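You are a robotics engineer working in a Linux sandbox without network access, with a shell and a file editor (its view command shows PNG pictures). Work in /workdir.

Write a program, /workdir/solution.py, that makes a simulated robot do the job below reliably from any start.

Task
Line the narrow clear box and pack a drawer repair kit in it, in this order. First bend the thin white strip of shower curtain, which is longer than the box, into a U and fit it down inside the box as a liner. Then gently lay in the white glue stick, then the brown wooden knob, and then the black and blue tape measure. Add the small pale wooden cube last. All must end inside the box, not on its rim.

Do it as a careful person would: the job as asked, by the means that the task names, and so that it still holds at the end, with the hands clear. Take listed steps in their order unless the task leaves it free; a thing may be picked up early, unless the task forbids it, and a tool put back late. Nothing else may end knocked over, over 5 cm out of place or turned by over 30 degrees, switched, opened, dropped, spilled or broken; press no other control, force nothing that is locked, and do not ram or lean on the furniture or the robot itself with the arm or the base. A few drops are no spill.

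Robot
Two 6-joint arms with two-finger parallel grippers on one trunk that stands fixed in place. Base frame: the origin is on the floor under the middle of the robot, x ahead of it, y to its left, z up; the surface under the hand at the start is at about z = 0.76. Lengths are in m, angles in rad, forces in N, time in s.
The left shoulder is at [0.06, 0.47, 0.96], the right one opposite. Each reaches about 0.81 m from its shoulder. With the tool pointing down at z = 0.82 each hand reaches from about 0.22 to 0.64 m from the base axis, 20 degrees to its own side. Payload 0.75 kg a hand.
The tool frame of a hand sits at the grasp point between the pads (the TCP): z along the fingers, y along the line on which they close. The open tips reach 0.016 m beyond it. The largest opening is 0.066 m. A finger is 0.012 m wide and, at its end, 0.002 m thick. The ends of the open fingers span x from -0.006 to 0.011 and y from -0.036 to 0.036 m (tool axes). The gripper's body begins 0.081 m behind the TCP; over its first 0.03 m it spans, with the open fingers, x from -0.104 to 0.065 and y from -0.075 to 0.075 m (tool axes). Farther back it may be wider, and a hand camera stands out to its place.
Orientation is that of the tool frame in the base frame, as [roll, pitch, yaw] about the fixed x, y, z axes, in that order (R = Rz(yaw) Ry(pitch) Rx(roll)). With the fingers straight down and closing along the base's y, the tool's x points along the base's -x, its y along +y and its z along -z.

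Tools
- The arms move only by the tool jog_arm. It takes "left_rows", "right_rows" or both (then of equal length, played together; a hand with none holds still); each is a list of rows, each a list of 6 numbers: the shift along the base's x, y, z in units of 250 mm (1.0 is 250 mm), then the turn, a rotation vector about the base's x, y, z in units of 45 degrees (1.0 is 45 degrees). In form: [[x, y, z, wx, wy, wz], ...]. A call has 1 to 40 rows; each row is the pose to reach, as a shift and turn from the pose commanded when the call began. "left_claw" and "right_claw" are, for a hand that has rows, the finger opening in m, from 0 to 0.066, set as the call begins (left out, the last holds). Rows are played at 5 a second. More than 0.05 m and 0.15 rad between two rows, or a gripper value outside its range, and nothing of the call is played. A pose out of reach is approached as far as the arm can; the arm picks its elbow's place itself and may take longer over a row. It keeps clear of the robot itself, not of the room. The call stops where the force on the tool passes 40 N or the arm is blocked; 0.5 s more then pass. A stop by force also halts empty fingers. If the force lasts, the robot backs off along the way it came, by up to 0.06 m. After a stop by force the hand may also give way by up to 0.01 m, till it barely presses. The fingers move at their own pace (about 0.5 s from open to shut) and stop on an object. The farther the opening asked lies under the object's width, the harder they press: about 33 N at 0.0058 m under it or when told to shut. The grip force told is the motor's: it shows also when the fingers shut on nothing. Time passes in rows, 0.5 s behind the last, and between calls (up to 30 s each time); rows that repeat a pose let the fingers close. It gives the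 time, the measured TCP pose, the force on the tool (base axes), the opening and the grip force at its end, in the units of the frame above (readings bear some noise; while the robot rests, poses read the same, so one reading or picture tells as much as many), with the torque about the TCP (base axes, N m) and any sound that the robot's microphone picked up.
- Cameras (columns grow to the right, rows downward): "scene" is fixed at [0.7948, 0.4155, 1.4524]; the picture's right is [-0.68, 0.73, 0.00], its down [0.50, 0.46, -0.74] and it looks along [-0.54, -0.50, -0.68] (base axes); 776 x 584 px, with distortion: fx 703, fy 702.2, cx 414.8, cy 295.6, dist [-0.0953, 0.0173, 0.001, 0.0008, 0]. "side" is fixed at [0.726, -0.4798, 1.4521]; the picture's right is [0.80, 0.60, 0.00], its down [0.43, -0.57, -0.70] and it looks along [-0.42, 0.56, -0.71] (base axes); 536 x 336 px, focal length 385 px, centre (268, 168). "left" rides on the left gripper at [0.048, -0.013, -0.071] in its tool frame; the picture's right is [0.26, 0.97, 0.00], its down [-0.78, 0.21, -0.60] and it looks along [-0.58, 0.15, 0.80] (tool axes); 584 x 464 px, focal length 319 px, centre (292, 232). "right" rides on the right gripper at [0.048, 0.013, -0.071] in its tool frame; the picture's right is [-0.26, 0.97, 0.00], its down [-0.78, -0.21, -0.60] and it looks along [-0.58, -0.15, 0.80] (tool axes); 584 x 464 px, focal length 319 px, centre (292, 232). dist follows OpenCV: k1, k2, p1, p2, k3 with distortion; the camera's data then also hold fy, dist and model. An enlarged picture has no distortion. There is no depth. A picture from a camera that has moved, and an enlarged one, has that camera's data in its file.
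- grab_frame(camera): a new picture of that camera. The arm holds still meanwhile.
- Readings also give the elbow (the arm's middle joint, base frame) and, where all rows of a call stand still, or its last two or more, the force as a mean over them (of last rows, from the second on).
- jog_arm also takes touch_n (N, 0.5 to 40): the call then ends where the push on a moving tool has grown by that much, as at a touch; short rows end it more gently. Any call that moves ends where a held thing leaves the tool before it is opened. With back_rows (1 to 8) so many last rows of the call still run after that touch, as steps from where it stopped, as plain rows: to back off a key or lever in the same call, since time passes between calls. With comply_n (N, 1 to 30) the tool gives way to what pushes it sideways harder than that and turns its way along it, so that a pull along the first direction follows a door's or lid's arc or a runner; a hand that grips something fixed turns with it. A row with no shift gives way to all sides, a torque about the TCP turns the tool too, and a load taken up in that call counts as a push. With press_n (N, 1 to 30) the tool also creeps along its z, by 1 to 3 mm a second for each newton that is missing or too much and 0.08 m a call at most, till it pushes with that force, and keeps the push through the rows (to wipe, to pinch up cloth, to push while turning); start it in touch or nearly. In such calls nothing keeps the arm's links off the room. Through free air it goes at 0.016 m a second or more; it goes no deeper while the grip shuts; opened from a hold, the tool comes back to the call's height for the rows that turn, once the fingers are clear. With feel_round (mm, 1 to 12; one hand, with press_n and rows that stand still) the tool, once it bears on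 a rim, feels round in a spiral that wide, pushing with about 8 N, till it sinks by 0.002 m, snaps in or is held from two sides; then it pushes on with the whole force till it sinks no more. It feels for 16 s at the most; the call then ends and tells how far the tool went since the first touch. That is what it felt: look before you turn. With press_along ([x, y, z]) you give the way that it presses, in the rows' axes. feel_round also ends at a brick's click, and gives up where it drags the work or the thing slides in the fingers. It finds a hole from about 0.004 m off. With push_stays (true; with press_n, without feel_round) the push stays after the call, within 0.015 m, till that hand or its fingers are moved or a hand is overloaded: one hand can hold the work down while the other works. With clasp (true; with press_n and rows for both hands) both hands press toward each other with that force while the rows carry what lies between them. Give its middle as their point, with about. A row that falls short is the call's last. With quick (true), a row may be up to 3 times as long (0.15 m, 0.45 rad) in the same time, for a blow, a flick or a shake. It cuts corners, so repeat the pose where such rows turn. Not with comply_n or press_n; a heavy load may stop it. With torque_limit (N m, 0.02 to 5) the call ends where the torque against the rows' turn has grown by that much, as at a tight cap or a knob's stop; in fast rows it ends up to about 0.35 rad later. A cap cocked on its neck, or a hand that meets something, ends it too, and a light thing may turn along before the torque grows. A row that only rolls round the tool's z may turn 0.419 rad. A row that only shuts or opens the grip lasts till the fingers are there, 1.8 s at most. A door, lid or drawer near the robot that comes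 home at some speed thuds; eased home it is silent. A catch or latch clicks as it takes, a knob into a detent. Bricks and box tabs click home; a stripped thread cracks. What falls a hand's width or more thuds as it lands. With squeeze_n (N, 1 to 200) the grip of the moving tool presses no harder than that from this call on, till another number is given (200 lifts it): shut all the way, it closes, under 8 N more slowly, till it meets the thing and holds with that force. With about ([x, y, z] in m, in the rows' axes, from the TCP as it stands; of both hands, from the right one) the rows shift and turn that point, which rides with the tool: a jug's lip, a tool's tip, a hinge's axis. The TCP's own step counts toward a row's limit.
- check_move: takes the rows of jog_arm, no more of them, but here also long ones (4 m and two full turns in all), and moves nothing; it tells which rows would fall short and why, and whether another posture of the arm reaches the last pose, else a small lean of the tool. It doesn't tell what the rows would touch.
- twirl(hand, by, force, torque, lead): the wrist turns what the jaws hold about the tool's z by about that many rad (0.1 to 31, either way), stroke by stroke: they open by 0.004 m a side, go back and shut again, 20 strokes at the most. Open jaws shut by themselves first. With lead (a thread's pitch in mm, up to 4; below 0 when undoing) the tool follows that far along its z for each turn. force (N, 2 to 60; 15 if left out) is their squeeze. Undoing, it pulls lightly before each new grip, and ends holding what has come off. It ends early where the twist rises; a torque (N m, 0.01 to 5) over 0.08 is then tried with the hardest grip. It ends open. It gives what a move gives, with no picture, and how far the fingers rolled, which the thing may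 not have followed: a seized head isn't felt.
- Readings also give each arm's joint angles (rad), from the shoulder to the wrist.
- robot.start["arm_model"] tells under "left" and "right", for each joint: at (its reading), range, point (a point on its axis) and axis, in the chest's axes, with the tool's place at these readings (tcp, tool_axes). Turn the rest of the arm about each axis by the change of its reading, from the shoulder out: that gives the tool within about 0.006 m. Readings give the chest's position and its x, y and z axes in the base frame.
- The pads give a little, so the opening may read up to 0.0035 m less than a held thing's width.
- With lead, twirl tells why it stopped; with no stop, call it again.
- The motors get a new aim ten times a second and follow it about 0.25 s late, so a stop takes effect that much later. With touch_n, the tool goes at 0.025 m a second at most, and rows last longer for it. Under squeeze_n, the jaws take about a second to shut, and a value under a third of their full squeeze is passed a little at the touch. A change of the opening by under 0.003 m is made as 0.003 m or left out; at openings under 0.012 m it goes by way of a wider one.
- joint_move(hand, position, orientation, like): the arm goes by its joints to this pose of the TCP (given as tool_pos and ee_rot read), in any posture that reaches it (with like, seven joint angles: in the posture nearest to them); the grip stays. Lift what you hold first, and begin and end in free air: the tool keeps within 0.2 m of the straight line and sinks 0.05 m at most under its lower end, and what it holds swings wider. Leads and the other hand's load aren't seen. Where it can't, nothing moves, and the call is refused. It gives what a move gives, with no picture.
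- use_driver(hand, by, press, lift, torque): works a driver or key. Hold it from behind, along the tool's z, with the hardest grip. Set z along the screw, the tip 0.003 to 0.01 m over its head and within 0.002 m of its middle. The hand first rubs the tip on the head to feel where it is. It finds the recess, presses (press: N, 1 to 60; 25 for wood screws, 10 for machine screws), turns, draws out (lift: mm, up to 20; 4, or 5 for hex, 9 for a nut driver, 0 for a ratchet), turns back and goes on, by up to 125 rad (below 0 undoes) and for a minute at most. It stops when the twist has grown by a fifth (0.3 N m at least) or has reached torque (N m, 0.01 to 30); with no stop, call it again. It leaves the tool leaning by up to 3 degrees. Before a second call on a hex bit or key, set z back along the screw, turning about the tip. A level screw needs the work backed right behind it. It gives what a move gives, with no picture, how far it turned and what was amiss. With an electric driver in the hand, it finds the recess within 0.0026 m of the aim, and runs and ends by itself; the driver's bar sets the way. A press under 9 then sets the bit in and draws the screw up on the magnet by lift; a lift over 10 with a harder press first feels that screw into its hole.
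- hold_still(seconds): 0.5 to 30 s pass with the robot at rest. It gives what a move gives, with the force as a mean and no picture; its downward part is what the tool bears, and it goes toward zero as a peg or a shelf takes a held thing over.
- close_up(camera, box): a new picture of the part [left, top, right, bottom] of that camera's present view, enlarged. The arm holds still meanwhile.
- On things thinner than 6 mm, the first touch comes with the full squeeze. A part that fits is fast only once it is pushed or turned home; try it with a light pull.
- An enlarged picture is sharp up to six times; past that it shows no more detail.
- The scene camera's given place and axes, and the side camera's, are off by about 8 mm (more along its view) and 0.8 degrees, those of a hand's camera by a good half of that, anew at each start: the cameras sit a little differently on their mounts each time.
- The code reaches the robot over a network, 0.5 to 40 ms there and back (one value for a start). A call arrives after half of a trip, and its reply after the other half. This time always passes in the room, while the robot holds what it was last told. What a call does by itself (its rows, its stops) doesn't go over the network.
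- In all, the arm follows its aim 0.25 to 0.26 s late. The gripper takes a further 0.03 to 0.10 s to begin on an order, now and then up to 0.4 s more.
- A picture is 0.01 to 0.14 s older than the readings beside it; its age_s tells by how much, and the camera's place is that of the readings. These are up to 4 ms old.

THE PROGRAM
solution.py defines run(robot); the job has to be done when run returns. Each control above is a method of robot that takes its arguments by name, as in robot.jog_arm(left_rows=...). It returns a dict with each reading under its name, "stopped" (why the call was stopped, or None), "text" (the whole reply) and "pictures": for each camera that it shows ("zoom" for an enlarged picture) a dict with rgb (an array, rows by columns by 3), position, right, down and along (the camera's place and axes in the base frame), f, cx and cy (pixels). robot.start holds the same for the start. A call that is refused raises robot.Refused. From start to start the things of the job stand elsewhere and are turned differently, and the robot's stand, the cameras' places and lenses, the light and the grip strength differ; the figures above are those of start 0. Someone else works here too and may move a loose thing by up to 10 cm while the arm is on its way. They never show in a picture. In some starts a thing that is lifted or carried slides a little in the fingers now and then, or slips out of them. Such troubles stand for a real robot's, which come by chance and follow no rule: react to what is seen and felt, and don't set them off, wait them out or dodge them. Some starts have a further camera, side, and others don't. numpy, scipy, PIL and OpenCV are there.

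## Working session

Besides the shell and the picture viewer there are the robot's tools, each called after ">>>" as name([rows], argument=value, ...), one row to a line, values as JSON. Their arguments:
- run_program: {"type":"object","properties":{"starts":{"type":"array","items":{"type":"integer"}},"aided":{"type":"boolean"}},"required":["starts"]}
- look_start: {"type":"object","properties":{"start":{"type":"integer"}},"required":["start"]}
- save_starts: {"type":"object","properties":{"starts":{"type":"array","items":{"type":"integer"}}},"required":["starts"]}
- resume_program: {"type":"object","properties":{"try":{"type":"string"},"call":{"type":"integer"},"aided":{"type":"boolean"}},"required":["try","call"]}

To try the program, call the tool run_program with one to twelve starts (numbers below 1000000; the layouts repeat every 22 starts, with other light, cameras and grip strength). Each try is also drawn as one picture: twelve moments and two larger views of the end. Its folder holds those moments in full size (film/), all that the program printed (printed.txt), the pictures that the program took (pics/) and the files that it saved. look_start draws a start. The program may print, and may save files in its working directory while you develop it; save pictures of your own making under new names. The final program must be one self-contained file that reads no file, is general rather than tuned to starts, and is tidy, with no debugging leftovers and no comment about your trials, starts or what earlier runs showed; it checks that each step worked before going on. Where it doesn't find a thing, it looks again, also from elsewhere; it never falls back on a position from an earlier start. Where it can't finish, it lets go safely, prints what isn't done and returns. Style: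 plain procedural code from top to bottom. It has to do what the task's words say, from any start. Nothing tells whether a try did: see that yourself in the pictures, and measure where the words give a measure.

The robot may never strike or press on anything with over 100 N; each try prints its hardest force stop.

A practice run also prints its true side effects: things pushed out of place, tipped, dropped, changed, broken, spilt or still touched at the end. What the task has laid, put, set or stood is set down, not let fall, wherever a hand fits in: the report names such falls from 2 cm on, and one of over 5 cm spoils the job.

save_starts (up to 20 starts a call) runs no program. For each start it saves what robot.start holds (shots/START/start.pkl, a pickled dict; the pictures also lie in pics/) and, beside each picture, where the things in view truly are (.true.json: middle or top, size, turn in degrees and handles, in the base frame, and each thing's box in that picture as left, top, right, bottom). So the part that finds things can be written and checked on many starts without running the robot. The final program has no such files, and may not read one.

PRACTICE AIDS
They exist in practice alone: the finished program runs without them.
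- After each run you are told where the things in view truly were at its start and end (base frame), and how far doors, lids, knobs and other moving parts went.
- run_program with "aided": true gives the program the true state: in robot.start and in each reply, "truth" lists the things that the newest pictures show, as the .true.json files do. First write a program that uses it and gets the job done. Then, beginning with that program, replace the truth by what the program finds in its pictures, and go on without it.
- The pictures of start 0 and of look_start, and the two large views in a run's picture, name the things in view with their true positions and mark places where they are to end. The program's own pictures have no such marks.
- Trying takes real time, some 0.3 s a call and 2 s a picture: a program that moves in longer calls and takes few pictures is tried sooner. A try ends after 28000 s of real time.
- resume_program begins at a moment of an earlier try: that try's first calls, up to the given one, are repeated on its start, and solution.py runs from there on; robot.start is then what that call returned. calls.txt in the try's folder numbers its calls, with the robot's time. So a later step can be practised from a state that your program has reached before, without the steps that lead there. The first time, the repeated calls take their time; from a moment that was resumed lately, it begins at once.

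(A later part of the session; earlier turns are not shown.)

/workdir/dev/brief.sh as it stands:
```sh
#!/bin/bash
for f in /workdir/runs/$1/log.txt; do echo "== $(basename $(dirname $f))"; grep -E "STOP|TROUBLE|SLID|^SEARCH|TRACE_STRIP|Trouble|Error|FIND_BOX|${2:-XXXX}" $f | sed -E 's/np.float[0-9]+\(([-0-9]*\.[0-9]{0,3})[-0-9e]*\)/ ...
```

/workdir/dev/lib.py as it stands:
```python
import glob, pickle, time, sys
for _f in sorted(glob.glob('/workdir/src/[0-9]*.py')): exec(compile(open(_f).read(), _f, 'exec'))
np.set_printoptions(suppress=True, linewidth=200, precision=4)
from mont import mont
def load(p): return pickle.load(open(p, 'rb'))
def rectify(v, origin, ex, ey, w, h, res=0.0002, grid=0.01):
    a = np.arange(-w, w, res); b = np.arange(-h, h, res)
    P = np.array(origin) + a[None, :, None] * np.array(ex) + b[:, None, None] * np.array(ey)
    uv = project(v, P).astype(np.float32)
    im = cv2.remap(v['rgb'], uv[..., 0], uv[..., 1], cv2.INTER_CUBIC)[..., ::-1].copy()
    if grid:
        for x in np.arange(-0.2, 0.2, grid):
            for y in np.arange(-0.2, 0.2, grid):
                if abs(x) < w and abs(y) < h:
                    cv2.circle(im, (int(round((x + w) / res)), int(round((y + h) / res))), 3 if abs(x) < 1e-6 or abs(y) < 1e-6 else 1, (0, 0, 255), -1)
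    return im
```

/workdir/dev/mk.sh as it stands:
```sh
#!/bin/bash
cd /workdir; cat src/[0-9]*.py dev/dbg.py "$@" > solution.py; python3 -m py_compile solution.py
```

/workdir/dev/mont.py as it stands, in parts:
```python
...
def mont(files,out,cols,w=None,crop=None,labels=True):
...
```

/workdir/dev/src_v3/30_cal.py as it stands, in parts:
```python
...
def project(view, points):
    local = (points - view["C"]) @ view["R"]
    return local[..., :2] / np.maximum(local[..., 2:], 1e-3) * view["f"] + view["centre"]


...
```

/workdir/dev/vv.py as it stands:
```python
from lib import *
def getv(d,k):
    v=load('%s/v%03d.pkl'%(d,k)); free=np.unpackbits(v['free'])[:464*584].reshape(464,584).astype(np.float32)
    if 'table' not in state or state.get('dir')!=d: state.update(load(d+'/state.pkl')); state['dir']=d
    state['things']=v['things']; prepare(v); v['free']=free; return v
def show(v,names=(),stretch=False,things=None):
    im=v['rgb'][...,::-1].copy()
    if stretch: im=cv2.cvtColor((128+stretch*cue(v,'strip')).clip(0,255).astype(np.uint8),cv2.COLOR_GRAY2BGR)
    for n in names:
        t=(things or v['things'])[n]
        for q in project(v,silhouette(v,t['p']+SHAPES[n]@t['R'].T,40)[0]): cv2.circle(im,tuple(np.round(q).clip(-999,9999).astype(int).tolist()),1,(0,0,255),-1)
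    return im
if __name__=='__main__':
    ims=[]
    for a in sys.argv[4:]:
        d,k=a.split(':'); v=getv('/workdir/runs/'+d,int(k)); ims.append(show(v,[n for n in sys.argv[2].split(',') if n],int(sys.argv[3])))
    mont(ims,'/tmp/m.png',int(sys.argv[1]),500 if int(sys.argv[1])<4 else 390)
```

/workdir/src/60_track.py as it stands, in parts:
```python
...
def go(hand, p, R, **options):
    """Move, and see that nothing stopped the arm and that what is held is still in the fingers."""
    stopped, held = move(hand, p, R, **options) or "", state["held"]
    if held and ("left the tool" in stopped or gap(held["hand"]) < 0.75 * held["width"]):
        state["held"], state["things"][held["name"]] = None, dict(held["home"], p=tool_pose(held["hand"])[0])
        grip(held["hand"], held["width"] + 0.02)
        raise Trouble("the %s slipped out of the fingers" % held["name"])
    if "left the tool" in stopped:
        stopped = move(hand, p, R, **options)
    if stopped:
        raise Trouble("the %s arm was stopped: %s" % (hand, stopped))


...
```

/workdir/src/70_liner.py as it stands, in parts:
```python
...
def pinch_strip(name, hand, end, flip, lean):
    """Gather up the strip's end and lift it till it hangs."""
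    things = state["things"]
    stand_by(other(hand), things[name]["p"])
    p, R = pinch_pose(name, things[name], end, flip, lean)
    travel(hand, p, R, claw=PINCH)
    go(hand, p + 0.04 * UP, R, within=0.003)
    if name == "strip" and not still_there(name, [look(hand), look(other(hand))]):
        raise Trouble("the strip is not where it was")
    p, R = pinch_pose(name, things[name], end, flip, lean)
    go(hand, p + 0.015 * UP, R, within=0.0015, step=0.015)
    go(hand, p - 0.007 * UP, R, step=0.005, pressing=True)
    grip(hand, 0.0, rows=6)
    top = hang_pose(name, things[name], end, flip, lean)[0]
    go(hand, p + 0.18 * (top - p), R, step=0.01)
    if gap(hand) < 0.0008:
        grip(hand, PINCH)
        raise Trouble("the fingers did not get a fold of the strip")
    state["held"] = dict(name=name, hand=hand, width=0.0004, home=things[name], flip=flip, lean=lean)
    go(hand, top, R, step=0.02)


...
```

>>> run_program(starts=[36,37,38,39,40,41,43,44], aided=true)

```text
start 36: the program crashed; ended at 405 s after 245 calls; force stops 1, the hardest at 40 N; side effects: none; picture: runs/031_start36/film.png
truly, at the start (base frame, m): shower curtain scrap middle [0.37, -0.15, 0.761], its own corners [[0.264, -0.128, 0.76], [0.268, -0.188, 0.76], [0.476, -0.172, 0.76], [0.472, -0.112, 0.76]], 100% lying open; ring box top [0.414, 0.043, 0.764], turned -78.0 degrees; glue stick middle [0.28, 0.05, 0.774], turned 0.0 degrees; old wooden knob middle [0.367, 0.25, 0.773], turned 97.0 degrees; tape measure middle [0.36, 0.33, 0.793], turned 142.0 degrees; wooden block middle [0.392, -0.39, 0.772], turned 124.0 degrees; ring box middle [0.414, 0.043, 0.79], turned -78.0 degrees; trial board middle [0.28, 0.05, 0.764], turned -90.0 degrees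; gem cluster middle [0.524, -0.128, 0.763], turned -15.0 degrees; gem cluster middle [0.552, -0.066, 0.763], turned -70.0 degrees; gem cluster middle [0.537, -0.287, 0.763], turned 40.0 degrees; clear gem middle [0.528, 0.113, 0.767], turned -137.0 degrees; clear gem middle [0.549, 0.097, 0.767], turned -8.0 degrees; clear gem middle [0.536, 0.138, 0.767], turned 155.0 degrees; black gem middle [0.532, 0.255, 0.767], turned 67.0 degrees; orange gem middle [0.53, 0.292, 0.767], turned 91.0 degrees
truly, at the end (base frame, m): shower curtain scrap middle [0.315, -0.162, 0.768], its own corners [[0.281, -0.107, 0.767], [0.327, -0.113, 0.773], [0.332, -0.207, 0.761], [0.314, -0.159, 0.76]], 47% lying open; ring box top [0.414, 0.043, 0.764], turned -78.0 degrees; glue stick middle [0.28, 0.05, 0.774], turned 0.0 degrees; old wooden knob middle [0.367, 0.25, 0.773], turned 97.0 degrees; tape measure middle [0.36, 0.33, 0.793], turned 142.0 degrees; wooden block middle [0.392, -0.39, 0.772], turned 124.0 degrees; ring box middle [0.414, 0.043, 0.79], turned -78.0 degrees; gem cluster middle [0.537, -0.287, 0.763], turned 40.0 degrees; gem cluster middle [0.562, -0.345, 0.763], turned -82.0 degrees; orange gem middle [0.53, 0.292, 0.767], turned 91.0 degrees; black gem middle [0.532, 0.255, 0.767], turned 67.0 degrees; green dish middle [0.555, 0.425, 0.773], turned -90.0 degrees; black gem middle [0.552, 0.281, 0.767], turned -136.0 degrees; blue dish middle [0.555, 0.275, 0.773], turned -90.0 degrees; blue gem middle [0.563, 0.302, 0.767], turned -90.0 degrees; orange gem middle [0.559, 0.259, 0.767], turned -83.0 degrees
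truly, parts that move: glue gun switch slides from 0 (shut) to 10 (open) mm: 0 at the start, 0 to 0 on the way, 0 at the end
Traceback (most recent call last):
  File "solution.py", line 1400, in run
    try: _run(Spy(robot))
         ~~~~^^^^^^^^^^^^
  File "solution.py", line 1425, in main
    line_box()
    ~~~~~~~~^^
  File "solution.py", line 1382, in f
    r = g(*a, **k)
  File "solution.py", line 1119, in line_box
    name = search(name)
  File "solution.py", line 1382, in f
    r = g(*a, **k)
  File "solution.py", line 898, in search
    raise Trouble("the %s is not to be seen" % name)
<run_path>.Trouble: the folded strip is not to be seen

start 37: the program crashed; ended at 280 s after 187 calls; force stops 0; side effects: none; picture: runs/031_start37/film.png
truly, at the start (base frame, m): shower curtain scrap middle [0.37, -0.2, 0.761], its own corners [[0.264, -0.178, 0.76], [0.268, -0.238, 0.76], [0.476, -0.222, 0.76], [0.472, -0.162, 0.76]], 100% lying open; ring box top [0.424, -0.034, 0.764], turned -97.0 degrees; glue stick middle [0.28, 0.0, 0.774], turned 0.0 degrees; old wooden knob middle [0.285, 0.213, 0.773], turned -43.0 degrees; tape measure middle [0.445, 0.315, 0.793], turned -54.0 degrees; wooden block middle [0.314, -0.359, 0.772], turned 77.0 degrees; ring box middle [0.424, -0.034, 0.79], turned -97.0 degrees; trial board middle [0.28, 0.0, 0.764], turned -90.0 degrees; clear gem middle [0.528, 0.063, 0.767], turned -137.0 degrees; clear gem middle [0.536, 0.088, 0.767], turned 155.0 degrees; clear gem middle [0.549, 0.047, 0.767], turned -8.0 degrees; white dish middle [0.555, 0.075, 0.773], turned -90.0 degrees; clear gem middle [0.557, 0.071, 0.767], turned -133.0 degrees; clear gem middle [0.564, 0.093, 0.767], turned -67.0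 degrees; black gem middle [0.532, 0.205, 0.767], turned 67.0 degrees; clear gem middle [0.585, 0.077, 0.767], turned -128.0 degrees
truly, at the end (base frame, m): shower curtain scrap middle [0.388, -0.127, 0.768], its own corners [[0.335, -0.097, 0.773], [0.363, -0.078, 0.763], [0.42, -0.158, 0.76], [0.367, -0.13, 0.76]], 50% lying open; ring box top [0.424, -0.034, 0.764], turned -97.0 degrees; glue stick middle [0.28, 0.0, 0.774], turned 0.0 degrees; old wooden knob middle [0.285, 0.213, 0.773], turned -43.0 degrees; tape measure middle [0.445, 0.315, 0.793], turned -54.0 degrees; wooden block middle [0.314, -0.359, 0.772], turned 77.0 degrees; ring box middle [0.424, -0.034, 0.79], turned -97.0 degrees; green dish middle [0.555, 0.375, 0.773], turned -90.0 degrees; orange gem middle [0.53, 0.242, 0.767], turned 91.0 degrees; blue gem middle [0.563, 0.252, 0.767], turned -90.0 degrees; black gem middle [0.532, 0.205, 0.767], turned 67.0 degrees; black gem middle [0.552, 0.231, 0.767], turned -136.0 degrees; blue dish middle [0.555, 0.225, 0.773], turned -90.0 degrees; orange gem middle [0.559, 0.209, 0.767], turned -83.0 degrees; gem cluster middle [0.537, -0.337, 0.763], turned 40.0 degrees; black gem middle [0.579, 0.223, 0.767], turned 165.0 degrees
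Traceback (most recent call last):
  File "solution.py", line 1400, in run
    try: _run(Spy(robot))
         ~~~~^^^^^^^^^^^^
  File "solution.py", line 1425, in main
    line_box()
    ~~~~~~~~^^
  File "solution.py", line 1382, in f
    r = g(*a, **k)
  File "solution.py", line 1119, in line_box
    name = search(name)
  File "solution.py", line 1382, in f
    r = g(*a, **k)
  File "solution.py", line 898, in search
    raise Trouble("the %s is not to be seen" % name)
<run_path>.Trouble: the strip is not to be seen

start 38: the program crashed; ended at 494 s after 327 calls; force stops 0; side effects: none; picture: runs/031_start38/film.png
truly, at the start (base frame, m): shower curtain scrap middle [0.42, -0.15, 0.761], its own corners [[0.314, -0.128, 0.76], [0.318, -0.188, 0.76], [0.526, -0.172, 0.76], [0.522, -0.112, 0.76]], 100% lying open; ring box top [0.464, 0.084, 0.764], turned 83.0 degrees; glue stick middle [0.33, 0.05, 0.774], turned 0.0 degrees; old wooden knob middle [0.356, 0.228, 0.773], turned 144.0 degrees; tape measure middle [0.467, 0.341, 0.793], turned 160.0 degrees; wooden block middle [0.325, -0.266, 0.772], turned 86.0 degrees; ring box middle [0.464, 0.084, 0.79], turned 83.0 degrees; trial board middle [0.33, 0.05, 0.764], turned -90.0 degrees; clear gem middle [0.578, 0.113, 0.767], turned -137.0 degrees; clear gem middle [0.586, 0.138, 0.767], turned 154.0 degrees; black gem middle [0.582, 0.255, 0.767], turned 67.0 degrees; gem cluster middle [0.574, -0.128, 0.763], turned -15.0 degrees; white dish middle [0.605, 0.125, 0.773], turned -90.0 degrees; orange gem middle [0.58, 0.292, 0.767], turned 91.0 degrees; clear gem middle [0.599, 0.097, 0.767], turned -8.0 degrees; clear gem middle [0.607, 0.121, 0.767], turned -133.0 degrees
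truly, at the end (base frame, m): shower curtain scrap middle [0.466, 0.054, 0.772], its own corners [[0.497, 0.077, 0.786], [0.495, 0.04, 0.803], [0.448, 0.027, 0.764], [0.449, 0.087, 0.764]], 34% lying open; ring box top [0.463, 0.082, 0.764], turned 84.0 degrees; glue stick middle [0.335, 0.036, 0.775], turned 0.0 degrees; old wooden knob middle [0.356, 0.228, 0.773], turned 144.0 degrees; tape measure middle [0.467, 0.341, 0.793], turned 160.0 degrees; wooden block middle [0.325, -0.266, 0.772], turned 86.0 degrees; ring box middle [0.463, 0.082, 0.79], turned 84.0 degrees; green dish middle [0.606, 0.426, 0.773], turned -90.0 degrees; orange gem middle [0.58, 0.292, 0.767], turned 91.0 degrees; blue gem middle [0.613, 0.302, 0.767], turned -90.0 degrees; black gem middle [0.602, 0.281, 0.767], turned -136.0 degrees; black gem middle [0.582, 0.255, 0.767], turned 67.0 degrees; blue dish middle [0.605, 0.275, 0.773], turned -90.0 degrees; orange gem middle [0.609, 0.259, 0.767], turned -83.0 degrees; black gem middle [0.629, 0.273, 0.767], turned 165.0 degrees; mirror tile middle [0.702, 0.275, 0.761], turned -98.0 degrees
Traceback (most recent call last):
  File "solution.py", line 1400, in run
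    try: _run(Spy(robot))
         ~~~~^^^^^^^^^^^^
  File "solution.py", line 1425, in main
    line_box()
    ~~~~~~~~^^
  File "solution.py", line 1382, in f
    r = g(*a, **k)
  File "solution.py", line 1120, in line_box
    raise Trouble("the strip could not be laid in")
<run_path>.Trouble: the strip could not be laid in

start 39: the program crashed; ended at 285 s after 189 calls; force stops 1, the hardest at 40 N; side effects: none; picture: runs/031_start39/film.png
truly, at the start (base frame, m): shower curtain scrap middle [0.37, -0.2, 0.761], its own corners [[0.264, -0.178, 0.76], [0.268, -0.238, 0.76], [0.476, -0.222, 0.76], [0.472, -0.162, 0.76]], 100% lying open; ring box top [0.4, 0.0, 0.764], turned -90.0 degrees; glue stick middle [0.28, 0.0, 0.774], turned 0.0 degrees; old wooden knob middle [0.421, 0.265, 0.773], turned -40.0 degrees; tape measure middle [0.395, 0.163, 0.793], turned 1.0 degrees; wooden block middle [0.285, -0.27, 0.772], turned 115.0 degrees; ring box middle [0.4, 0.0, 0.79], turned -90.0 degrees; trial board middle [0.28, 0.0, 0.764], turned -90.0 degrees; clear gem middle [0.528, 0.063, 0.767], turned -137.0 degrees; clear gem middle [0.536, 0.088, 0.767], turned 155.0 degrees; black gem middle [0.532, 0.205, 0.767], turned 67.0 degrees; orange gem middle [0.53, 0.242, 0.767], turned 91.0 degrees; white dish middle [0.555, 0.075, 0.773], turned -90.0 degrees; clear gem middle [0.557, 0.071, 0.767], turned -133.0 degrees; clear gem middle [0.549, 0.047, 0.767], turned -8.0 degrees; clear gem middle [0.564, 0.093, 0.767], turned -67.0 degrees
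truly, at the end (base frame, m): shower curtain scrap middle [0.4, 0.023, 0.773], its own corners [[0.385, 0.07, 0.776], [0.426, 0.062, 0.793], [0.425, -0.003, 0.764], [0.367, 0.011, 0.764]], 39% lying open; ring box top [0.4, 0.0, 0.764], turned -90.0 degrees; glue stick middle [0.28, 0.0, 0.774], turned 0.0 degrees; old wooden knob middle [0.421, 0.265, 0.773], turned -40.0 degrees; tape measure middle [0.395, 0.163, 0.793], turned 1.0 degrees; wooden block middle [0.285, -0.27, 0.772], turned 115.0 degrees; ring box middle [0.4, 0.0, 0.79], turned -90.0 degrees; gem cluster middle [0.537, -0.337, 0.763], turned 40.0 degrees; gem cluster middle [0.562, -0.395, 0.763], turned -82.0 degrees; gem cluster middle [0.524, -0.178, 0.763], turned -15.0 degrees; green dish middle [0.555, 0.375, 0.773], turned -90.0 degrees; orange gem middle [0.53, 0.242, 0.767], turned 91.0 degrees; black gem middle [0.532, 0.205, 0.767], turned 67.0 degrees; black gem middle [0.552, 0.231, 0.767], turned -136.0 degrees; blue gem middle [0.563, 0.252, 0.767], turned -90.0 degrees; blue dish middle [0.555, 0.225, 0.773], turned -90.0 degrees
Traceback (most recent call last):
  File "solution.py", line 1400, in run
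    try: _run(Spy(robot))
         ~~~~^^^^^^^^^^^^
  File "solution.py", line 1425, in main
    line_box()
    ~~~~~~~~^^
  File "solution.py", line 1382, in f
    r = g(*a, **k)
  File "solution.py", line 1119, in line_box
    name = search(name)
  File "solution.py", line 1382, in f
    r = g(*a, **k)
  File "solution.py", line 898, in search
    raise Trouble("the %s is not to be seen" % name)
<run_path>.Trouble: the folded strip is not to be seen

start 40: the program crashed; ended at 273 s after 181 calls; force stops 0; side effects: none; picture: runs/031_start40/film.png
truly, at the start (base frame, m): shower curtain scrap middle [0.37, -0.15, 0.761], its own corners [[0.264, -0.128, 0.76], [0.268, -0.188, 0.76], [0.476, -0.172, 0.76], [0.472, -0.112, 0.76]], 100% lying open; ring box top [0.403, 0.059, 0.764], turned -87.0 degrees; glue stick middle [0.28, 0.05, 0.774], turned 0.0 degrees; old wooden knob middle [0.274, 0.209, 0.773], turned 106.0 degrees; tape measure middle [0.395, 0.269, 0.793], turned 14.0 degrees; wooden block middle [0.383, -0.279, 0.772], turned -165.0 degrees; ring box middle [0.403, 0.059, 0.79], turned -87.0 degrees; trial board middle [0.28, 0.05, 0.764], turned -90.0 degrees; black gem middle [0.532, 0.255, 0.767], turned 67.0 degrees; clear gem middle [0.536, 0.138, 0.767], turned 155.0 degrees; orange gem middle [0.53, 0.292, 0.767], turned 91.0 degrees; clear gem middle [0.528, 0.113, 0.767], turned -137.0 degrees; gem cluster middle [0.524, -0.128, 0.763], turned -15.0 degrees; blue dish middle [0.555, 0.275, 0.773], turned -90.0 degrees; orange gem middle [0.559, 0.259, 0.767], turned -83.0 degrees; black gem middle [0.552, 0.281, 0.767], turned -136.0 degrees
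truly, at the end (base frame, m): shower curtain scrap middle [0.43, 0.368, 0.769], its own corners [[0.421, 0.315, 0.77], [0.397, 0.353, 0.781], [0.424, 0.42, 0.76], [0.466, 0.377, 0.761]], 39% lying open; ring box top [0.403, 0.059, 0.764], turned -87.0 degrees; glue stick middle [0.28, 0.05, 0.774], turned 0.0 degrees; old wooden knob middle [0.274, 0.209, 0.773], turned 106.0 degrees; tape measure middle [0.395, 0.269, 0.793], turned 14.0 degrees; wooden block middle [0.383, -0.279, 0.772], turned -165.0 degrees; ring box middle [0.403, 0.059, 0.79], turned -87.0 degrees; gem cluster middle [0.537, -0.287, 0.763], turned 40.0 degrees; gem cluster middle [0.562, -0.345, 0.763], turned -82.0 degrees; orange gem middle [0.53, 0.292, 0.767], turned 91.0 degrees; black gem middle [0.532, 0.255, 0.767], turned 67.0 degrees; green dish middle [0.555, 0.425, 0.773], turned -90.0 degrees; black gem middle [0.552, 0.281, 0.767], turned -136.0 degrees; blue dish middle [0.555, 0.275, 0.773], turned -90.0 degrees; blue gem middle [0.563, 0.302, 0.767], turned -90.0 degrees; orange gem middle [0.559, 0.259, 0.767], turned -83.0 degrees
truly, parts that move: glue gun switch slides from 0 (shut) to 10 (open) mm: 0 at the start, 0 to 0 on the way, 0 at the end
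Traceback (most recent call last):
  File "solution.py", line 1400, in run
    try: _run(Spy(robot))
         ~~~~^^^^^^^^^^^^
  File "solution.py", line 1425, in main
    line_box()
    ~~~~~~~~^^
  File "solution.py", line 1382, in f
    r = g(*a, **k)
  File "solution.py", line 1119, in line_box
    name = search(name)
  File "solution.py", line 1382, in f
    r = g(*a, **k)
  File "solution.py", line 898, in search
    raise Trouble("the %s is not to be seen" % name)
<run_path>.Trouble: the folded strip is not to be seen

start 41: the program crashed; ended at 227 s after 155 calls; force stops 0; side effects: none; picture: runs/031_start41/film.png
truly, at the start (base frame, m): shower curtain scrap middle [0.37, -0.2, 0.761], its own corners [[0.264, -0.178, 0.76], [0.268, -0.238, 0.76], [0.476, -0.222, 0.76], [0.472, -0.162, 0.76]], 100% lying open; ring box top [0.4, 0.0, 0.764], turned -90.0 degrees; glue stick middle [0.28, 0.0, 0.774], turned 0.0 degrees; old wooden knob middle [0.277, 0.273, 0.773], turned -178.0 degrees; tape measure middle [0.39, 0.215, 0.793], turned 145.0 degrees; wooden block middle [0.305, -0.344, 0.772], turned -66.0 degrees; ring box middle [0.4, 0.0, 0.79], turned -90.0 degrees; trial board middle [0.28, 0.0, 0.764], turned -90.0 degrees; black gem middle [0.532, 0.205, 0.767], turned 67.0 degrees; clear gem middle [0.536, 0.088, 0.767], turned 154.0 degrees; clear gem middle [0.528, 0.063, 0.767], turned -137.0 degrees; orange gem middle [0.53, 0.242, 0.767], turned 91.0 degrees; white dish middle [0.555, 0.075, 0.773], turned -90.0 degrees; clear gem middle [0.557, 0.071, 0.767], turned -133.0 degrees; blue dish middle [0.555, 0.225, 0.773], turned -90.0 degrees; clear gem middle [0.549, 0.047, 0.767], turned -8.0 degrees
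truly, at the end (base frame, m): shower curtain scrap middle [0.407, 0.052, 0.787], its own corners [[0.366, -0.009, 0.774], [0.405, -0.028, 0.765], [0.449, 0.091, 0.762], [0.391, 0.106, 0.76]], 59% lying open; ring box top [0.4, 0.0, 0.764], turned -90.0 degrees; glue stick middle [0.28, 0.0, 0.774], turned 0.0 degrees; old wooden knob middle [0.277, 0.273, 0.773], turned -178.0 degrees; tape measure middle [0.39, 0.215, 0.793], turned 145.0 degrees; wooden block middle [0.305, -0.344, 0.772], turned -66.0 degrees; ring box middle [0.4, 0.0, 0.79], turned -90.0 degrees; green dish middle [0.555, 0.375, 0.773], turned -90.0 degrees; orange gem middle [0.53, 0.242, 0.767], turned 91.0 degrees; blue gem middle [0.563, 0.252, 0.767], turned -90.0 degrees; black gem middle [0.532, 0.205, 0.767], turned 67.0 degrees; black gem middle [0.552, 0.231, 0.767], turned -136.0 degrees; blue dish middle [0.555, 0.225, 0.773], turned -90.0 degrees; orange gem middle [0.559, 0.209, 0.767], turned -83.0 degrees; gem cluster middle [0.537, -0.337, 0.763], turned 40.0 degrees; black gem middle [0.579, 0.223, 0.767], turned 165.0 degrees
Traceback (most recent call last):
  File "solution.py", line 1400, in run
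    try: _run(Spy(robot))
         ~~~~^^^^^^^^^^^^
  File "solution.py", line 1425, in main
    line_box()
    ~~~~~~~~^^
  File "solution.py", line 1382, in f
    r = g(*a, **k)
  File "solution.py", line 1119, in line_box
    name = search(name)
  File "solution.py", line 1382, in f
    r = g(*a, **k)
  File "solution.py", line 898, in search
    raise Trouble("the %s is not to be seen" % name)
<run_path>.Trouble: the strip is not to be seen

start 43: the program crashed; ended at 290 s after 199 calls; force stops 0; side effects: none; picture: runs/031_start43/film.png
truly, at the start (base frame, m): shower curtain scrap middle [0.37, -0.2, 0.761], its own corners [[0.264, -0.178, 0.76], [0.268, -0.238, 0.76], [0.476, -0.222, 0.76], [0.472, -0.162, 0.76]], 100% lying open; ring box top [0.424, -0.019, 0.764], turned 97.0 degrees; glue stick middle [0.28, 0.0, 0.774], turned 0.0 degrees; old wooden knob middle [0.459, 0.112, 0.773], turned -105.0 degrees; tape measure middle [0.445, 0.201, 0.793], turned -79.0 degrees; wooden block middle [0.444, -0.358, 0.772], turned 120.0 degrees; ring box middle [0.424, -0.019, 0.79], turned 97.0 degrees; trial board middle [0.28, 0.0, 0.764], turned -90.0 degrees; black gem middle [0.532, 0.205, 0.767], turned 67.0 degrees; orange gem middle [0.53, 0.242, 0.767], turned 91.0 degrees; clear gem middle [0.536, 0.088, 0.767], turned 155.0 degrees; clear gem middle [0.528, 0.063, 0.767], turned -137.0 degrees; blue dish middle [0.555, 0.225, 0.773], turned -90.0 degrees; black gem middle [0.552, 0.231, 0.767], turned -136.0 degrees; orange gem middle [0.559, 0.209, 0.767], turned -83.0 degrees; white dish middle [0.555, 0.075, 0.773], turned -90.0 degrees
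truly, at the end (base frame, m): shower curtain scrap middle [0.433, -0.174, 0.769], its own corners [[0.49, -0.159, 0.78], [0.504, -0.201, 0.77], [0.393, -0.193, 0.76], [0.377, -0.136, 0.76]], 58% lying open; ring box top [0.424, -0.019, 0.764], turned 97.0 degrees; glue stick middle [0.28, 0.0, 0.774], turned 0.0 degrees; old wooden knob middle [0.459, 0.112, 0.773], turned -105.0 degrees; tape measure middle [0.445, 0.201, 0.793], turned -79.0 degrees; wooden block middle [0.444, -0.358, 0.772], turned 120.0 degrees; ring box middle [0.424, -0.019, 0.79], turned 97.0 degrees; gem cluster middle [0.537, -0.337, 0.763], turned 40.0 degrees; gem cluster middle [0.562, -0.395, 0.763], turned -82.0 degrees; green dish middle [0.555, 0.375, 0.773], turned -90.0 degrees; gem cluster middle [0.524, -0.178, 0.763], turned -15.0 degrees; orange gem middle [0.53, 0.242, 0.767], turned 91.0 degrees; black gem middle [0.534, 0.203, 0.767], turned 66.0 degrees; blue gem middle [0.563, 0.252, 0.767], turned -89.0 degrees; black gem middle [0.554, 0.227, 0.767], turned -135.0 degrees; blue dish middle [0.555, 0.225, 0.773], turned -90.0 degrees
Traceback (most recent call last):
  File "solution.py", line 1400, in run
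    try: _run(Spy(robot))
         ~~~~^^^^^^^^^^^^
  File "solution.py", line 1425, in main
    line_box()
    ~~~~~~~~^^
  File "solution.py", line 1382, in f
    r = g(*a, **k)
  File "solution.py", line 1119, in line_box
    name = search(name)
  File "solution.py", line 1382, in f
    r = g(*a, **k)
  File "solution.py", line 898, in search
    raise Trouble("the %s is not to be seen" % name)
<run_path>.Trouble: the folded strip is not to be seen

start 44: the program crashed; ended at 364 s after 254 calls; force stops 0; side effects: none; picture: runs/031_start44/film.png
truly, at the start (base frame, m): shower curtain scrap middle [0.37, -0.2, 0.761], its own corners [[0.264, -0.178, 0.76], [0.268, -0.238, 0.76], [0.476, -0.222, 0.76], [0.472, -0.162, 0.76]], 100% lying open; ring box top [0.4, 0.0, 0.764], turned -90.0 degrees; glue stick middle [0.28, 0.0, 0.774], turned 0.0 degrees; old wooden knob middle [0.42, 0.259, 0.773], turned -31.0 degrees; tape measure middle [0.333, 0.239, 0.793], turned -162.0 degrees; wooden block middle [0.459, -0.262, 0.772], turned -40.0 degrees; ring box middle [0.4, 0.0, 0.79], turned -90.0 degrees; trial board middle [0.28, 0.0, 0.764], turned -90.0 degrees; clear gem middle [0.528, 0.063, 0.767], turned -137.0 degrees; clear gem middle [0.536, 0.088, 0.767], turned 155.0 degrees; black gem middle [0.532, 0.205, 0.767], turned 67.0 degrees; white dish middle [0.555, 0.075, 0.773], turned -90.0 degrees; clear gem middle [0.549, 0.047, 0.767], turned -8.0 degrees; clear gem middle [0.557, 0.071, 0.767], turned -133.0 degrees; clear gem middle [0.564, 0.093, 0.767], turned -67.0 degrees; orange gem middle [0.53, 0.242, 0.767], turned 91.0 degrees
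truly, at the end (base frame, m): shower curtain scrap middle [0.402, -0.026, 0.774], its own corners [[0.435, 0.001, 0.79], [0.436, -0.047, 0.799], [0.38, -0.055, 0.764], [0.378, 0.005, 0.764]], 34% lying open; ring box top [0.4, 0.0, 0.764], turned -90.0 degrees; glue stick middle [0.28, 0.0, 0.774], turned 0.0 degrees; old wooden knob middle [0.42, 0.259, 0.773], turned -31.0 degrees; tape measure middle [0.333, 0.239, 0.793], turned -162.0 degrees; wooden block middle [0.459, -0.262, 0.772], turned -39.0 degrees; ring box middle [0.4, 0.0, 0.79], turned -90.0 degrees; gem cluster middle [0.537, -0.337, 0.763], turned 40.0 degrees; gem cluster middle [0.562, -0.395, 0.763], turned -82.0 degrees; gem cluster middle [0.524, -0.178, 0.763], turned -15.0 degrees; green dish middle [0.555, 0.375, 0.773], turned -90.0 degrees; orange gem middle [0.53, 0.242, 0.767], turned 91.0 degrees; black gem middle [0.532, 0.205, 0.767], turned 67.0 degrees; black gem middle [0.552, 0.231, 0.767], turned -136.0 degrees; blue gem middle [0.563, 0.252, 0.767], turned -90.0 degrees; blue dish middle [0.555, 0.225, 0.773], turned -90.0 degrees
Traceback (most recent call last):
  File "solution.py", line 1400, in run
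    try: _run(Spy(robot))
         ~~~~^^^^^^^^^^^^
  File "solution.py", line 1425, in main
    line_box()
    ~~~~~~~~^^
  File "solution.py", line 1382, in f
    r = g(*a, **k)
  File "solution.py", line 1119, in line_box
    name = search(name)
  File "solution.py", line 1382, in f
    r = g(*a, **k)
  File "solution.py", line 898, in search
    raise Trouble("the %s is not to be seen" % name)
<run_path>.Trouble: the strip is not to be seen
```

```bash
cd /workdir; dev/brief.sh '031*' 'VARIANT|SPREAD|PLAN_LINER ->' | sed -E 's/stopped in row . \(right hand\): the held thing left the tool/LEFT/g; s/TROUBLE Lining the box: //g; s/the (folded )?strip //g; s/ #[0-9]+//g; s/PLAN_LINER -> //g; s/ +raise Trouble.*//; s/the fingers did not get a fold of the strip/NOFOLD/g; s/SEARCH /S:/g; s/slipped out of the fingers/SLIP/g'; cd dev; OMP_NUM_THREADS=1 python3 - <<'EOF'
from vv import *
ims=[]
for s in (36,37,38,39,40,41,43,44):
    d='/workdir/runs/031_start%d'%s
    for k in (4,5):
        v=getv(d,k); t=v['truth'].get('shower curtain scrap'); 
        if not t: ims.append(np.zeros((300,300,3),np.uint8)); continue
        c=np.array(t['centre']); m=project(v,c).astype(int).clip(0,460 if False else 583); h=int(0.11*v['f']/np.linalg.norm(v['C']-c))
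        im=cv2.copyMakeBorder(show(v),300,420,300,300,cv2.BORDER_CONSTANT)
        ims.append(cv2.resize(im[300+m[1]-h:300+m[1]+h,300+m[0]-h:300+m[0]+h],(300,300),interpolation=cv2.INTER_CUBIC))
mont(ims,'/tmp/m.png',6,250)
EOF
```

```text
== 031_start36
('right', 1, 1, 0.35);VARIANT 0;SLIP;S:strip;S:-> folded strip;('left', 1, -1, 0.35);the left arm was stopped: out of reach;S:folded strip;S:-> strip;('left', -1, -1, 0.35);is not where it was;S:strip;S:-> folded strip;('right', -1, 1, 0.35);SPREAD_STRIP ;S:folded strip;S:-> folded strip;('left', 1, -1, 0.35);STOP call 169 stopped in row 1 (left hand): the force on the tool passed its limit at 40 N ;SPREAD_STRIP ;S:folded strip;
== 031_start37
('right', 1, 1, 0.35);VARIANT 1;SLIP;S:strip;S:-> folded strip;('left', 1, -1, 0.35);the left arm was stopped: out of reach;S:folded strip;S:-> strip;('left', -1, -1, 0.35);is not where it was;S:strip;
== 031_start38
('right', 1, 1, 0.35);NOFOLD;S:strip;S:-> strip;('right', 1, 1, 0.35);VARIANT 2;SLIP;S:strip;S:-> folded strip;('left', -1, -1, 0.35);the left arm was stopped: out of reach;S:folded strip;S:-> folded strip;('left', -1, -1, 0.35);NOFOLD;S:folded strip;S:-> strip;('left', -1, -1, 0.35);the left arm was stopped: out of reach;S:strip;S:-> strip;('left', -1, -1, 0.35);NOFOLD;S:strip;S:-> folded strip;('right', 1, 1, 0.35);the right arm was stopped: out of reach;S:folded strip;S:-> folded strip;('left', -1, -1, 0.25);NOFOLD;S:folded strip;S:-> strip;
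== 031_start39
('right', 1, 1, 0.35);VARIANT 3;SLIP;S:strip;S:-> folded strip;('left', 1, -1, 0.35);STOP call 112 stopped in row 1 (left hand): the force on the tool passed its limit at 40 N ;SPREAD_STRIP ;S:folded strip;
== 031_start40
('right', 1, 1, 0.35);VARIANT 4;SLIP;S:strip;S:-> folded strip;('left', -1, -1, -0.35);SPREAD_STRIP ;TROUBLE Laying down: SLIP;S:folded strip;
== 031_start41
('right', 1, 1, 0.35);VARIANT 5;SLIP;S:strip;
== 031_start43
('right', 1, 1, 0.35);VARIANT 1;SLIP;S:strip;S:-> folded strip;('left', 1, 1, 0.35);NOFOLD;S:folded strip;S:-> folded strip;('left', -1, -1, 0.25);NOFOLD;S:folded strip;
== 031_start44
('right', 1, 1, 0.35);VARIANT 2;SLIP;S:strip;S:-> folded strip;('left', -1, -1, -0.35);NOFOLD;S:folded strip;S:-> strip;('left', -1, -1, 0.35);is not where it was;S:strip;S:-> folded strip;no arm reaches an end of the strip;S:folded strip;S:-> strip;('left', -1, -1, 0.35);the left arm was stopped: out of reach;S:strip;S:-> strip;('right', 1, 1, 0.35);is not where it was;S:strip;S:-> strip;('left', -1, -1, 0.35);is not where it was;S:strip;
```

View /tmp/m.png

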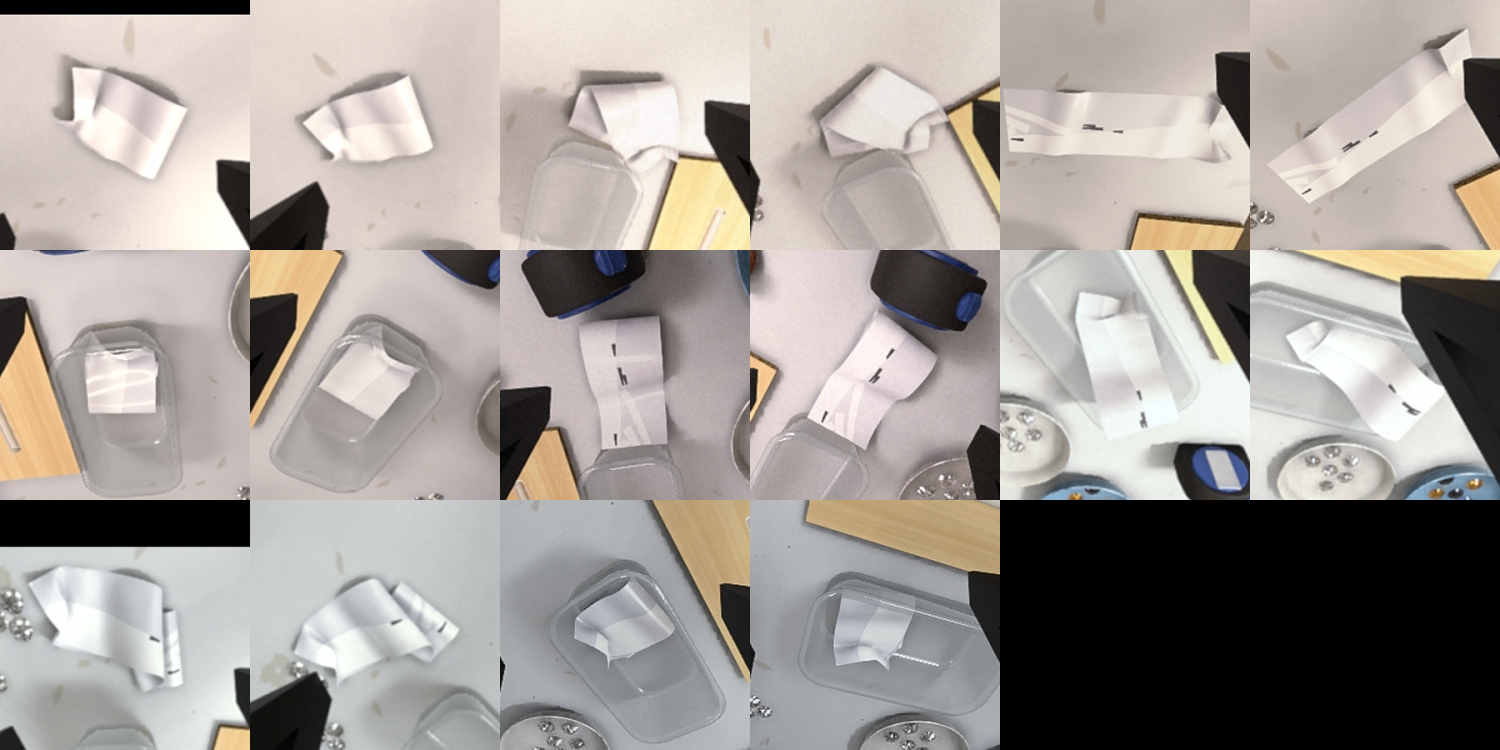

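```bash
cd /workdir && dev/mk.sh && wc -l src/*.py solution.py && cat src/00*.py src/10*.py src/20*.py
```

```text
    45 src/10_head.py
   143 src/20_arm.py
   173 src/30_cal.py
   226 src/40_see.py
   182 src/50_plan.py
   150 src/60_track.py
   201 src/70_liner.py
   196 src/80_pack.py
  1402 solution.py
  2718 total
import itertools

import cv2
import numpy as np
from scipy import ndimage, optimize
from scipy.spatial import ConvexHull
from scipy.spatial.transform import Rotation

HANDS = ("right", "left")
SIDE = {"right": -1.0, "left": 1.0}
UP = np.array([0.0, 0.0, 1.0])
DOWN = np.diag([-1.0, 1.0, -1.0])         # fingers straight down, closing along the base's y
OPEN = 0.066
TIP = np.array([0.0032, 0.0, 0.016])      # middle of the fingertips in the tool frame
JOINTS = [0, 1, 3, 4, 5, 6]               # the readings hold a dummy third joint
FRICTION = np.array([2.5, 8.0, 6.0, 2.0, 3.5, 2.5]) * 1e-3    # rad that a joint trails its command
STRAIN = np.array([0.0, 0.028, 0.0, 0.0, 0.0, 0.0])            # and so much more for each metre of reach

state = {}   # the robot, its last readings, the arms' models and what is known of the table


class Trouble(Exception):
    """A step that could not be done."""


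def turn(vector):
    return Rotation.from_rotvec(vector).as_matrix()


def turn_of(matrix):
    return Rotation.from_matrix(matrix).as_rotvec()


def unit(v):
    return v / np.linalg.norm(v, axis=-1, keepdims=True)


def heading(yaw):
    return np.array([np.cos(yaw), np.sin(yaw), 0.0])


def upright(matrix):
    u, _, v = np.linalg.svd(matrix)
    return u @ v


# ---------------------------------------------------------------- arms

def make_arm(start, hand):
    """The arm's geometry, with no joint offsets or camera shift known yet."""
    model, chest = start["arm_model"][hand], np.array(start["chest position"])
    return dict(at=np.array(model["at"])[JOINTS], point=np.array(model["point"])[JOINTS] + chest,
                axis=unit(np.array(model["axis"])[JOINTS]), range=np.array(model["range"])[JOINTS],
                tcp=np.array(model["tcp"]) + chest, axes=upright(np.array(model["tool_axes"]).T),
                error=np.zeros(12), play=np.zeros(6))


def forward(arm, q):
    """Place, axes and Jacobian of the tool at these joint angles."""
    R, shift, axes, points = np.eye(3), np.zeros(3), [], []
    for step, point, axis in zip(turn(arm["axis"] * (q - arm["at"])[:, None]), arm["point"], arm["axis"]):
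        axes.append(R @ axis)
        points.append(R @ point + shift)
        shift, R = shift + R @ (point - step @ point), R @ step
    p, axes = R @ arm["tcp"] + shift, np.array(axes)
    return p, R @ arm["axes"], np.vstack([np.cross(axes, p - np.array(points)).T, axes.T])


def inverse(arm, p, R, q):
    """Joint angles near q that give this pose, or None."""
    for _ in range(40):
        at, axes, J = forward(arm, q)
        miss = np.r_[p - at, turn_of(R @ axes.T)]
        if np.abs(miss).max() < 2e-5:
            return q
        step = np.linalg.solve(J.T @ J + 1e-5 * np.eye(6), J.T @ miss)
        q = q + step * min(1.0, 0.4 / np.abs(step).max())
        q[2] = max(q[2], 0.1)
    return None


def read_joints(hand):
    """The joint angles as the motors read them, refined by the finer reading of the tool's pose."""
    reply = state["reply"]
    q = np.array(reply[hand + "_joint angles"])[JOINTS]
    R = Rotation.from_euler("xyz", reply[hand + "_ee_rot"]).as_matrix()
    at, axes, J = forward(state[hand], q)
    miss = np.r_[(np.array(reply[hand + "_tool_pos"]) - at) * 10, turn_of(R @ axes.T)]
    J = J * np.array([10, 10, 10, 1, 1, 1])[:, None]
    return q + np.linalg.solve(J.T @ J + np.eye(6), J.T @ miss)


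def tool_pose(hand):
    """Where the tool truly is."""
    return forward(state[hand], read_joints(hand) + state[hand]["error"][:6])[:2]


def gap(hand):
    return state["reply"][hand + "_finger_gap"]


def posture(hand, p, R, near=None, elbow=0.5):
    """The readings that put the tool truly at this pose, or None where that is at the edge of the arm's reach."""
    arm = state[hand]
    if near is None:
        out = p - arm["point"][0]
        yaw = np.arctan2(R[1, 1], R[0, 1]) - np.pi / 2
        swing = -SIDE[hand] * np.arctan2(out[1], out[0])
        roll = swing + SIDE[hand] * yaw
        near = np.array([swing, 0.3, 1.4, 0.0, 1.4, np.arctan2(np.sin(roll), np.cos(roll))])
    q = inverse(arm, p, R, near + arm["error"][:6])
    if q is None:
        return None
    q = q - arm["error"][:6]
    inside = np.all(q > arm["range"][:, 0] + 0.08) and np.all(q < arm["range"][:, 1] - 0.08)
    return q if inside and q[2] > elbow else None


def play(hand, path, claw=None, pressing=False, **options):
    """Run through these joint readings, each joint led by as much as its friction makes it trail."""
    arm = state[hand]
    for first in range(0, len(path), 30):
        q = before = read_joints(hand)
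        origin, axes, _ = forward(arm, q + arm["play"])
        lead, rows = arm["play"], [np.zeros(6)]
        for target in path[first:first + 30]:
            most = FRICTION + STRAIN * np.linalg.norm((forward(arm, target)[0] - arm["point"][0])[:2])
            lead = np.clip(lead + 8 * (target - q), -most, most)
            q = target
            p, R, _ = forward(arm, q + lead)
            row = np.r_[p - origin, turn_of(R @ axes.T)]
            step = row - rows[-1]
            parts = int(max(np.linalg.norm(step[:3]) / 0.048, np.linalg.norm(step[3:]) / 0.145)) + 1
            rows += [row - step * k / parts for k in range(parts - 1, -1, -1)]
        call = {hand + "_rows": (np.array(rows[1:41]) / np.repeat([0.25, np.pi / 4], 3)).tolist(), **options}
        if claw is not None:
            call[hand + "_claw"] = float(claw)
        reply = state["reply"] = state["robot"].jog_arm(**call)
        now = read_joints(hand)
        if reply["stopped"] or "approached as far" in reply["text"]:
            arm["play"] = np.zeros(6)
            return reply["stopped"] or "out of reach"
        arm["play"] = q + lead - now
        if not pressing:
            arm["play"] = np.where(np.abs(now - before) > 0.004, lead, np.clip(arm["play"], -most, most))
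    return None


def line(hand, poses, step):
    """Joint readings along straight lines through these poses, by the joints where a line leaves the reach."""
    q, (p0, R0), path = read_joints(hand), tool_pose(hand), []
    for p1, R1 in poses:
        w = turn_of(R1 @ R0.T)
        count = int(max(np.linalg.norm(p1 - p0) / step, np.linalg.norm(w) / (4 * step))) + 1
        part = [q]
        for k in np.arange(1, count + 1) / count:
            part.append(posture(hand, p0 + k * (p1 - p0), turn(k * w) @ R0, part[-1], elbow=0.4))
            if part[-1] is None or np.abs(part[-1] - part[-2]).max() > 0.5:
                end = posture(hand, p1, R1, elbow=0.4)
                if end is None:
                    raise Trouble("a place is out of the %s arm's reach" % hand)
                part = list(np.linspace(q, end, max(count, int(np.abs(end - q).max() / 0.08) + 1) + 1))
                break
        path += part[1:]
        q, p0, R0 = path[-1], p1, R1
    return path


def move(hand, p, R, step=0.03, within=None, **options):
    """Move straight to a pose and, if asked, correct it till it is that near. Returns why it stopped, or None."""
    stopped = play(hand, line(hand, [(p, R)], step), **options)
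    before = np.inf
    for _ in range(4 if within else 0):
        at, axes = tool_pose(hand)
        miss = max(np.linalg.norm(p - at), 0.1 * np.linalg.norm(turn_of(R @ axes.T)))
        if stopped or miss < within or at[2] - p[2] > max(0.003, 0.7 * before):     # something holds it up
            break
        stopped, before = play(hand, line(hand, [(p, R)], step)), miss
    return stopped


def grip(hand, opening, rows=3, **options):
    """Set the fingers while the arm keeps its command."""
    call = {hand + "_rows": [[0.0] * 6] * rows, hand + "_claw": float(opening)}
    before = read_joints(hand)
    state["reply"] = state["robot"].jog_arm(**call, **options)
    state[hand]["play"] = state[hand]["play"] + before - read_joints(hand)
cat: 'src/00*.py': No such file or directory
```

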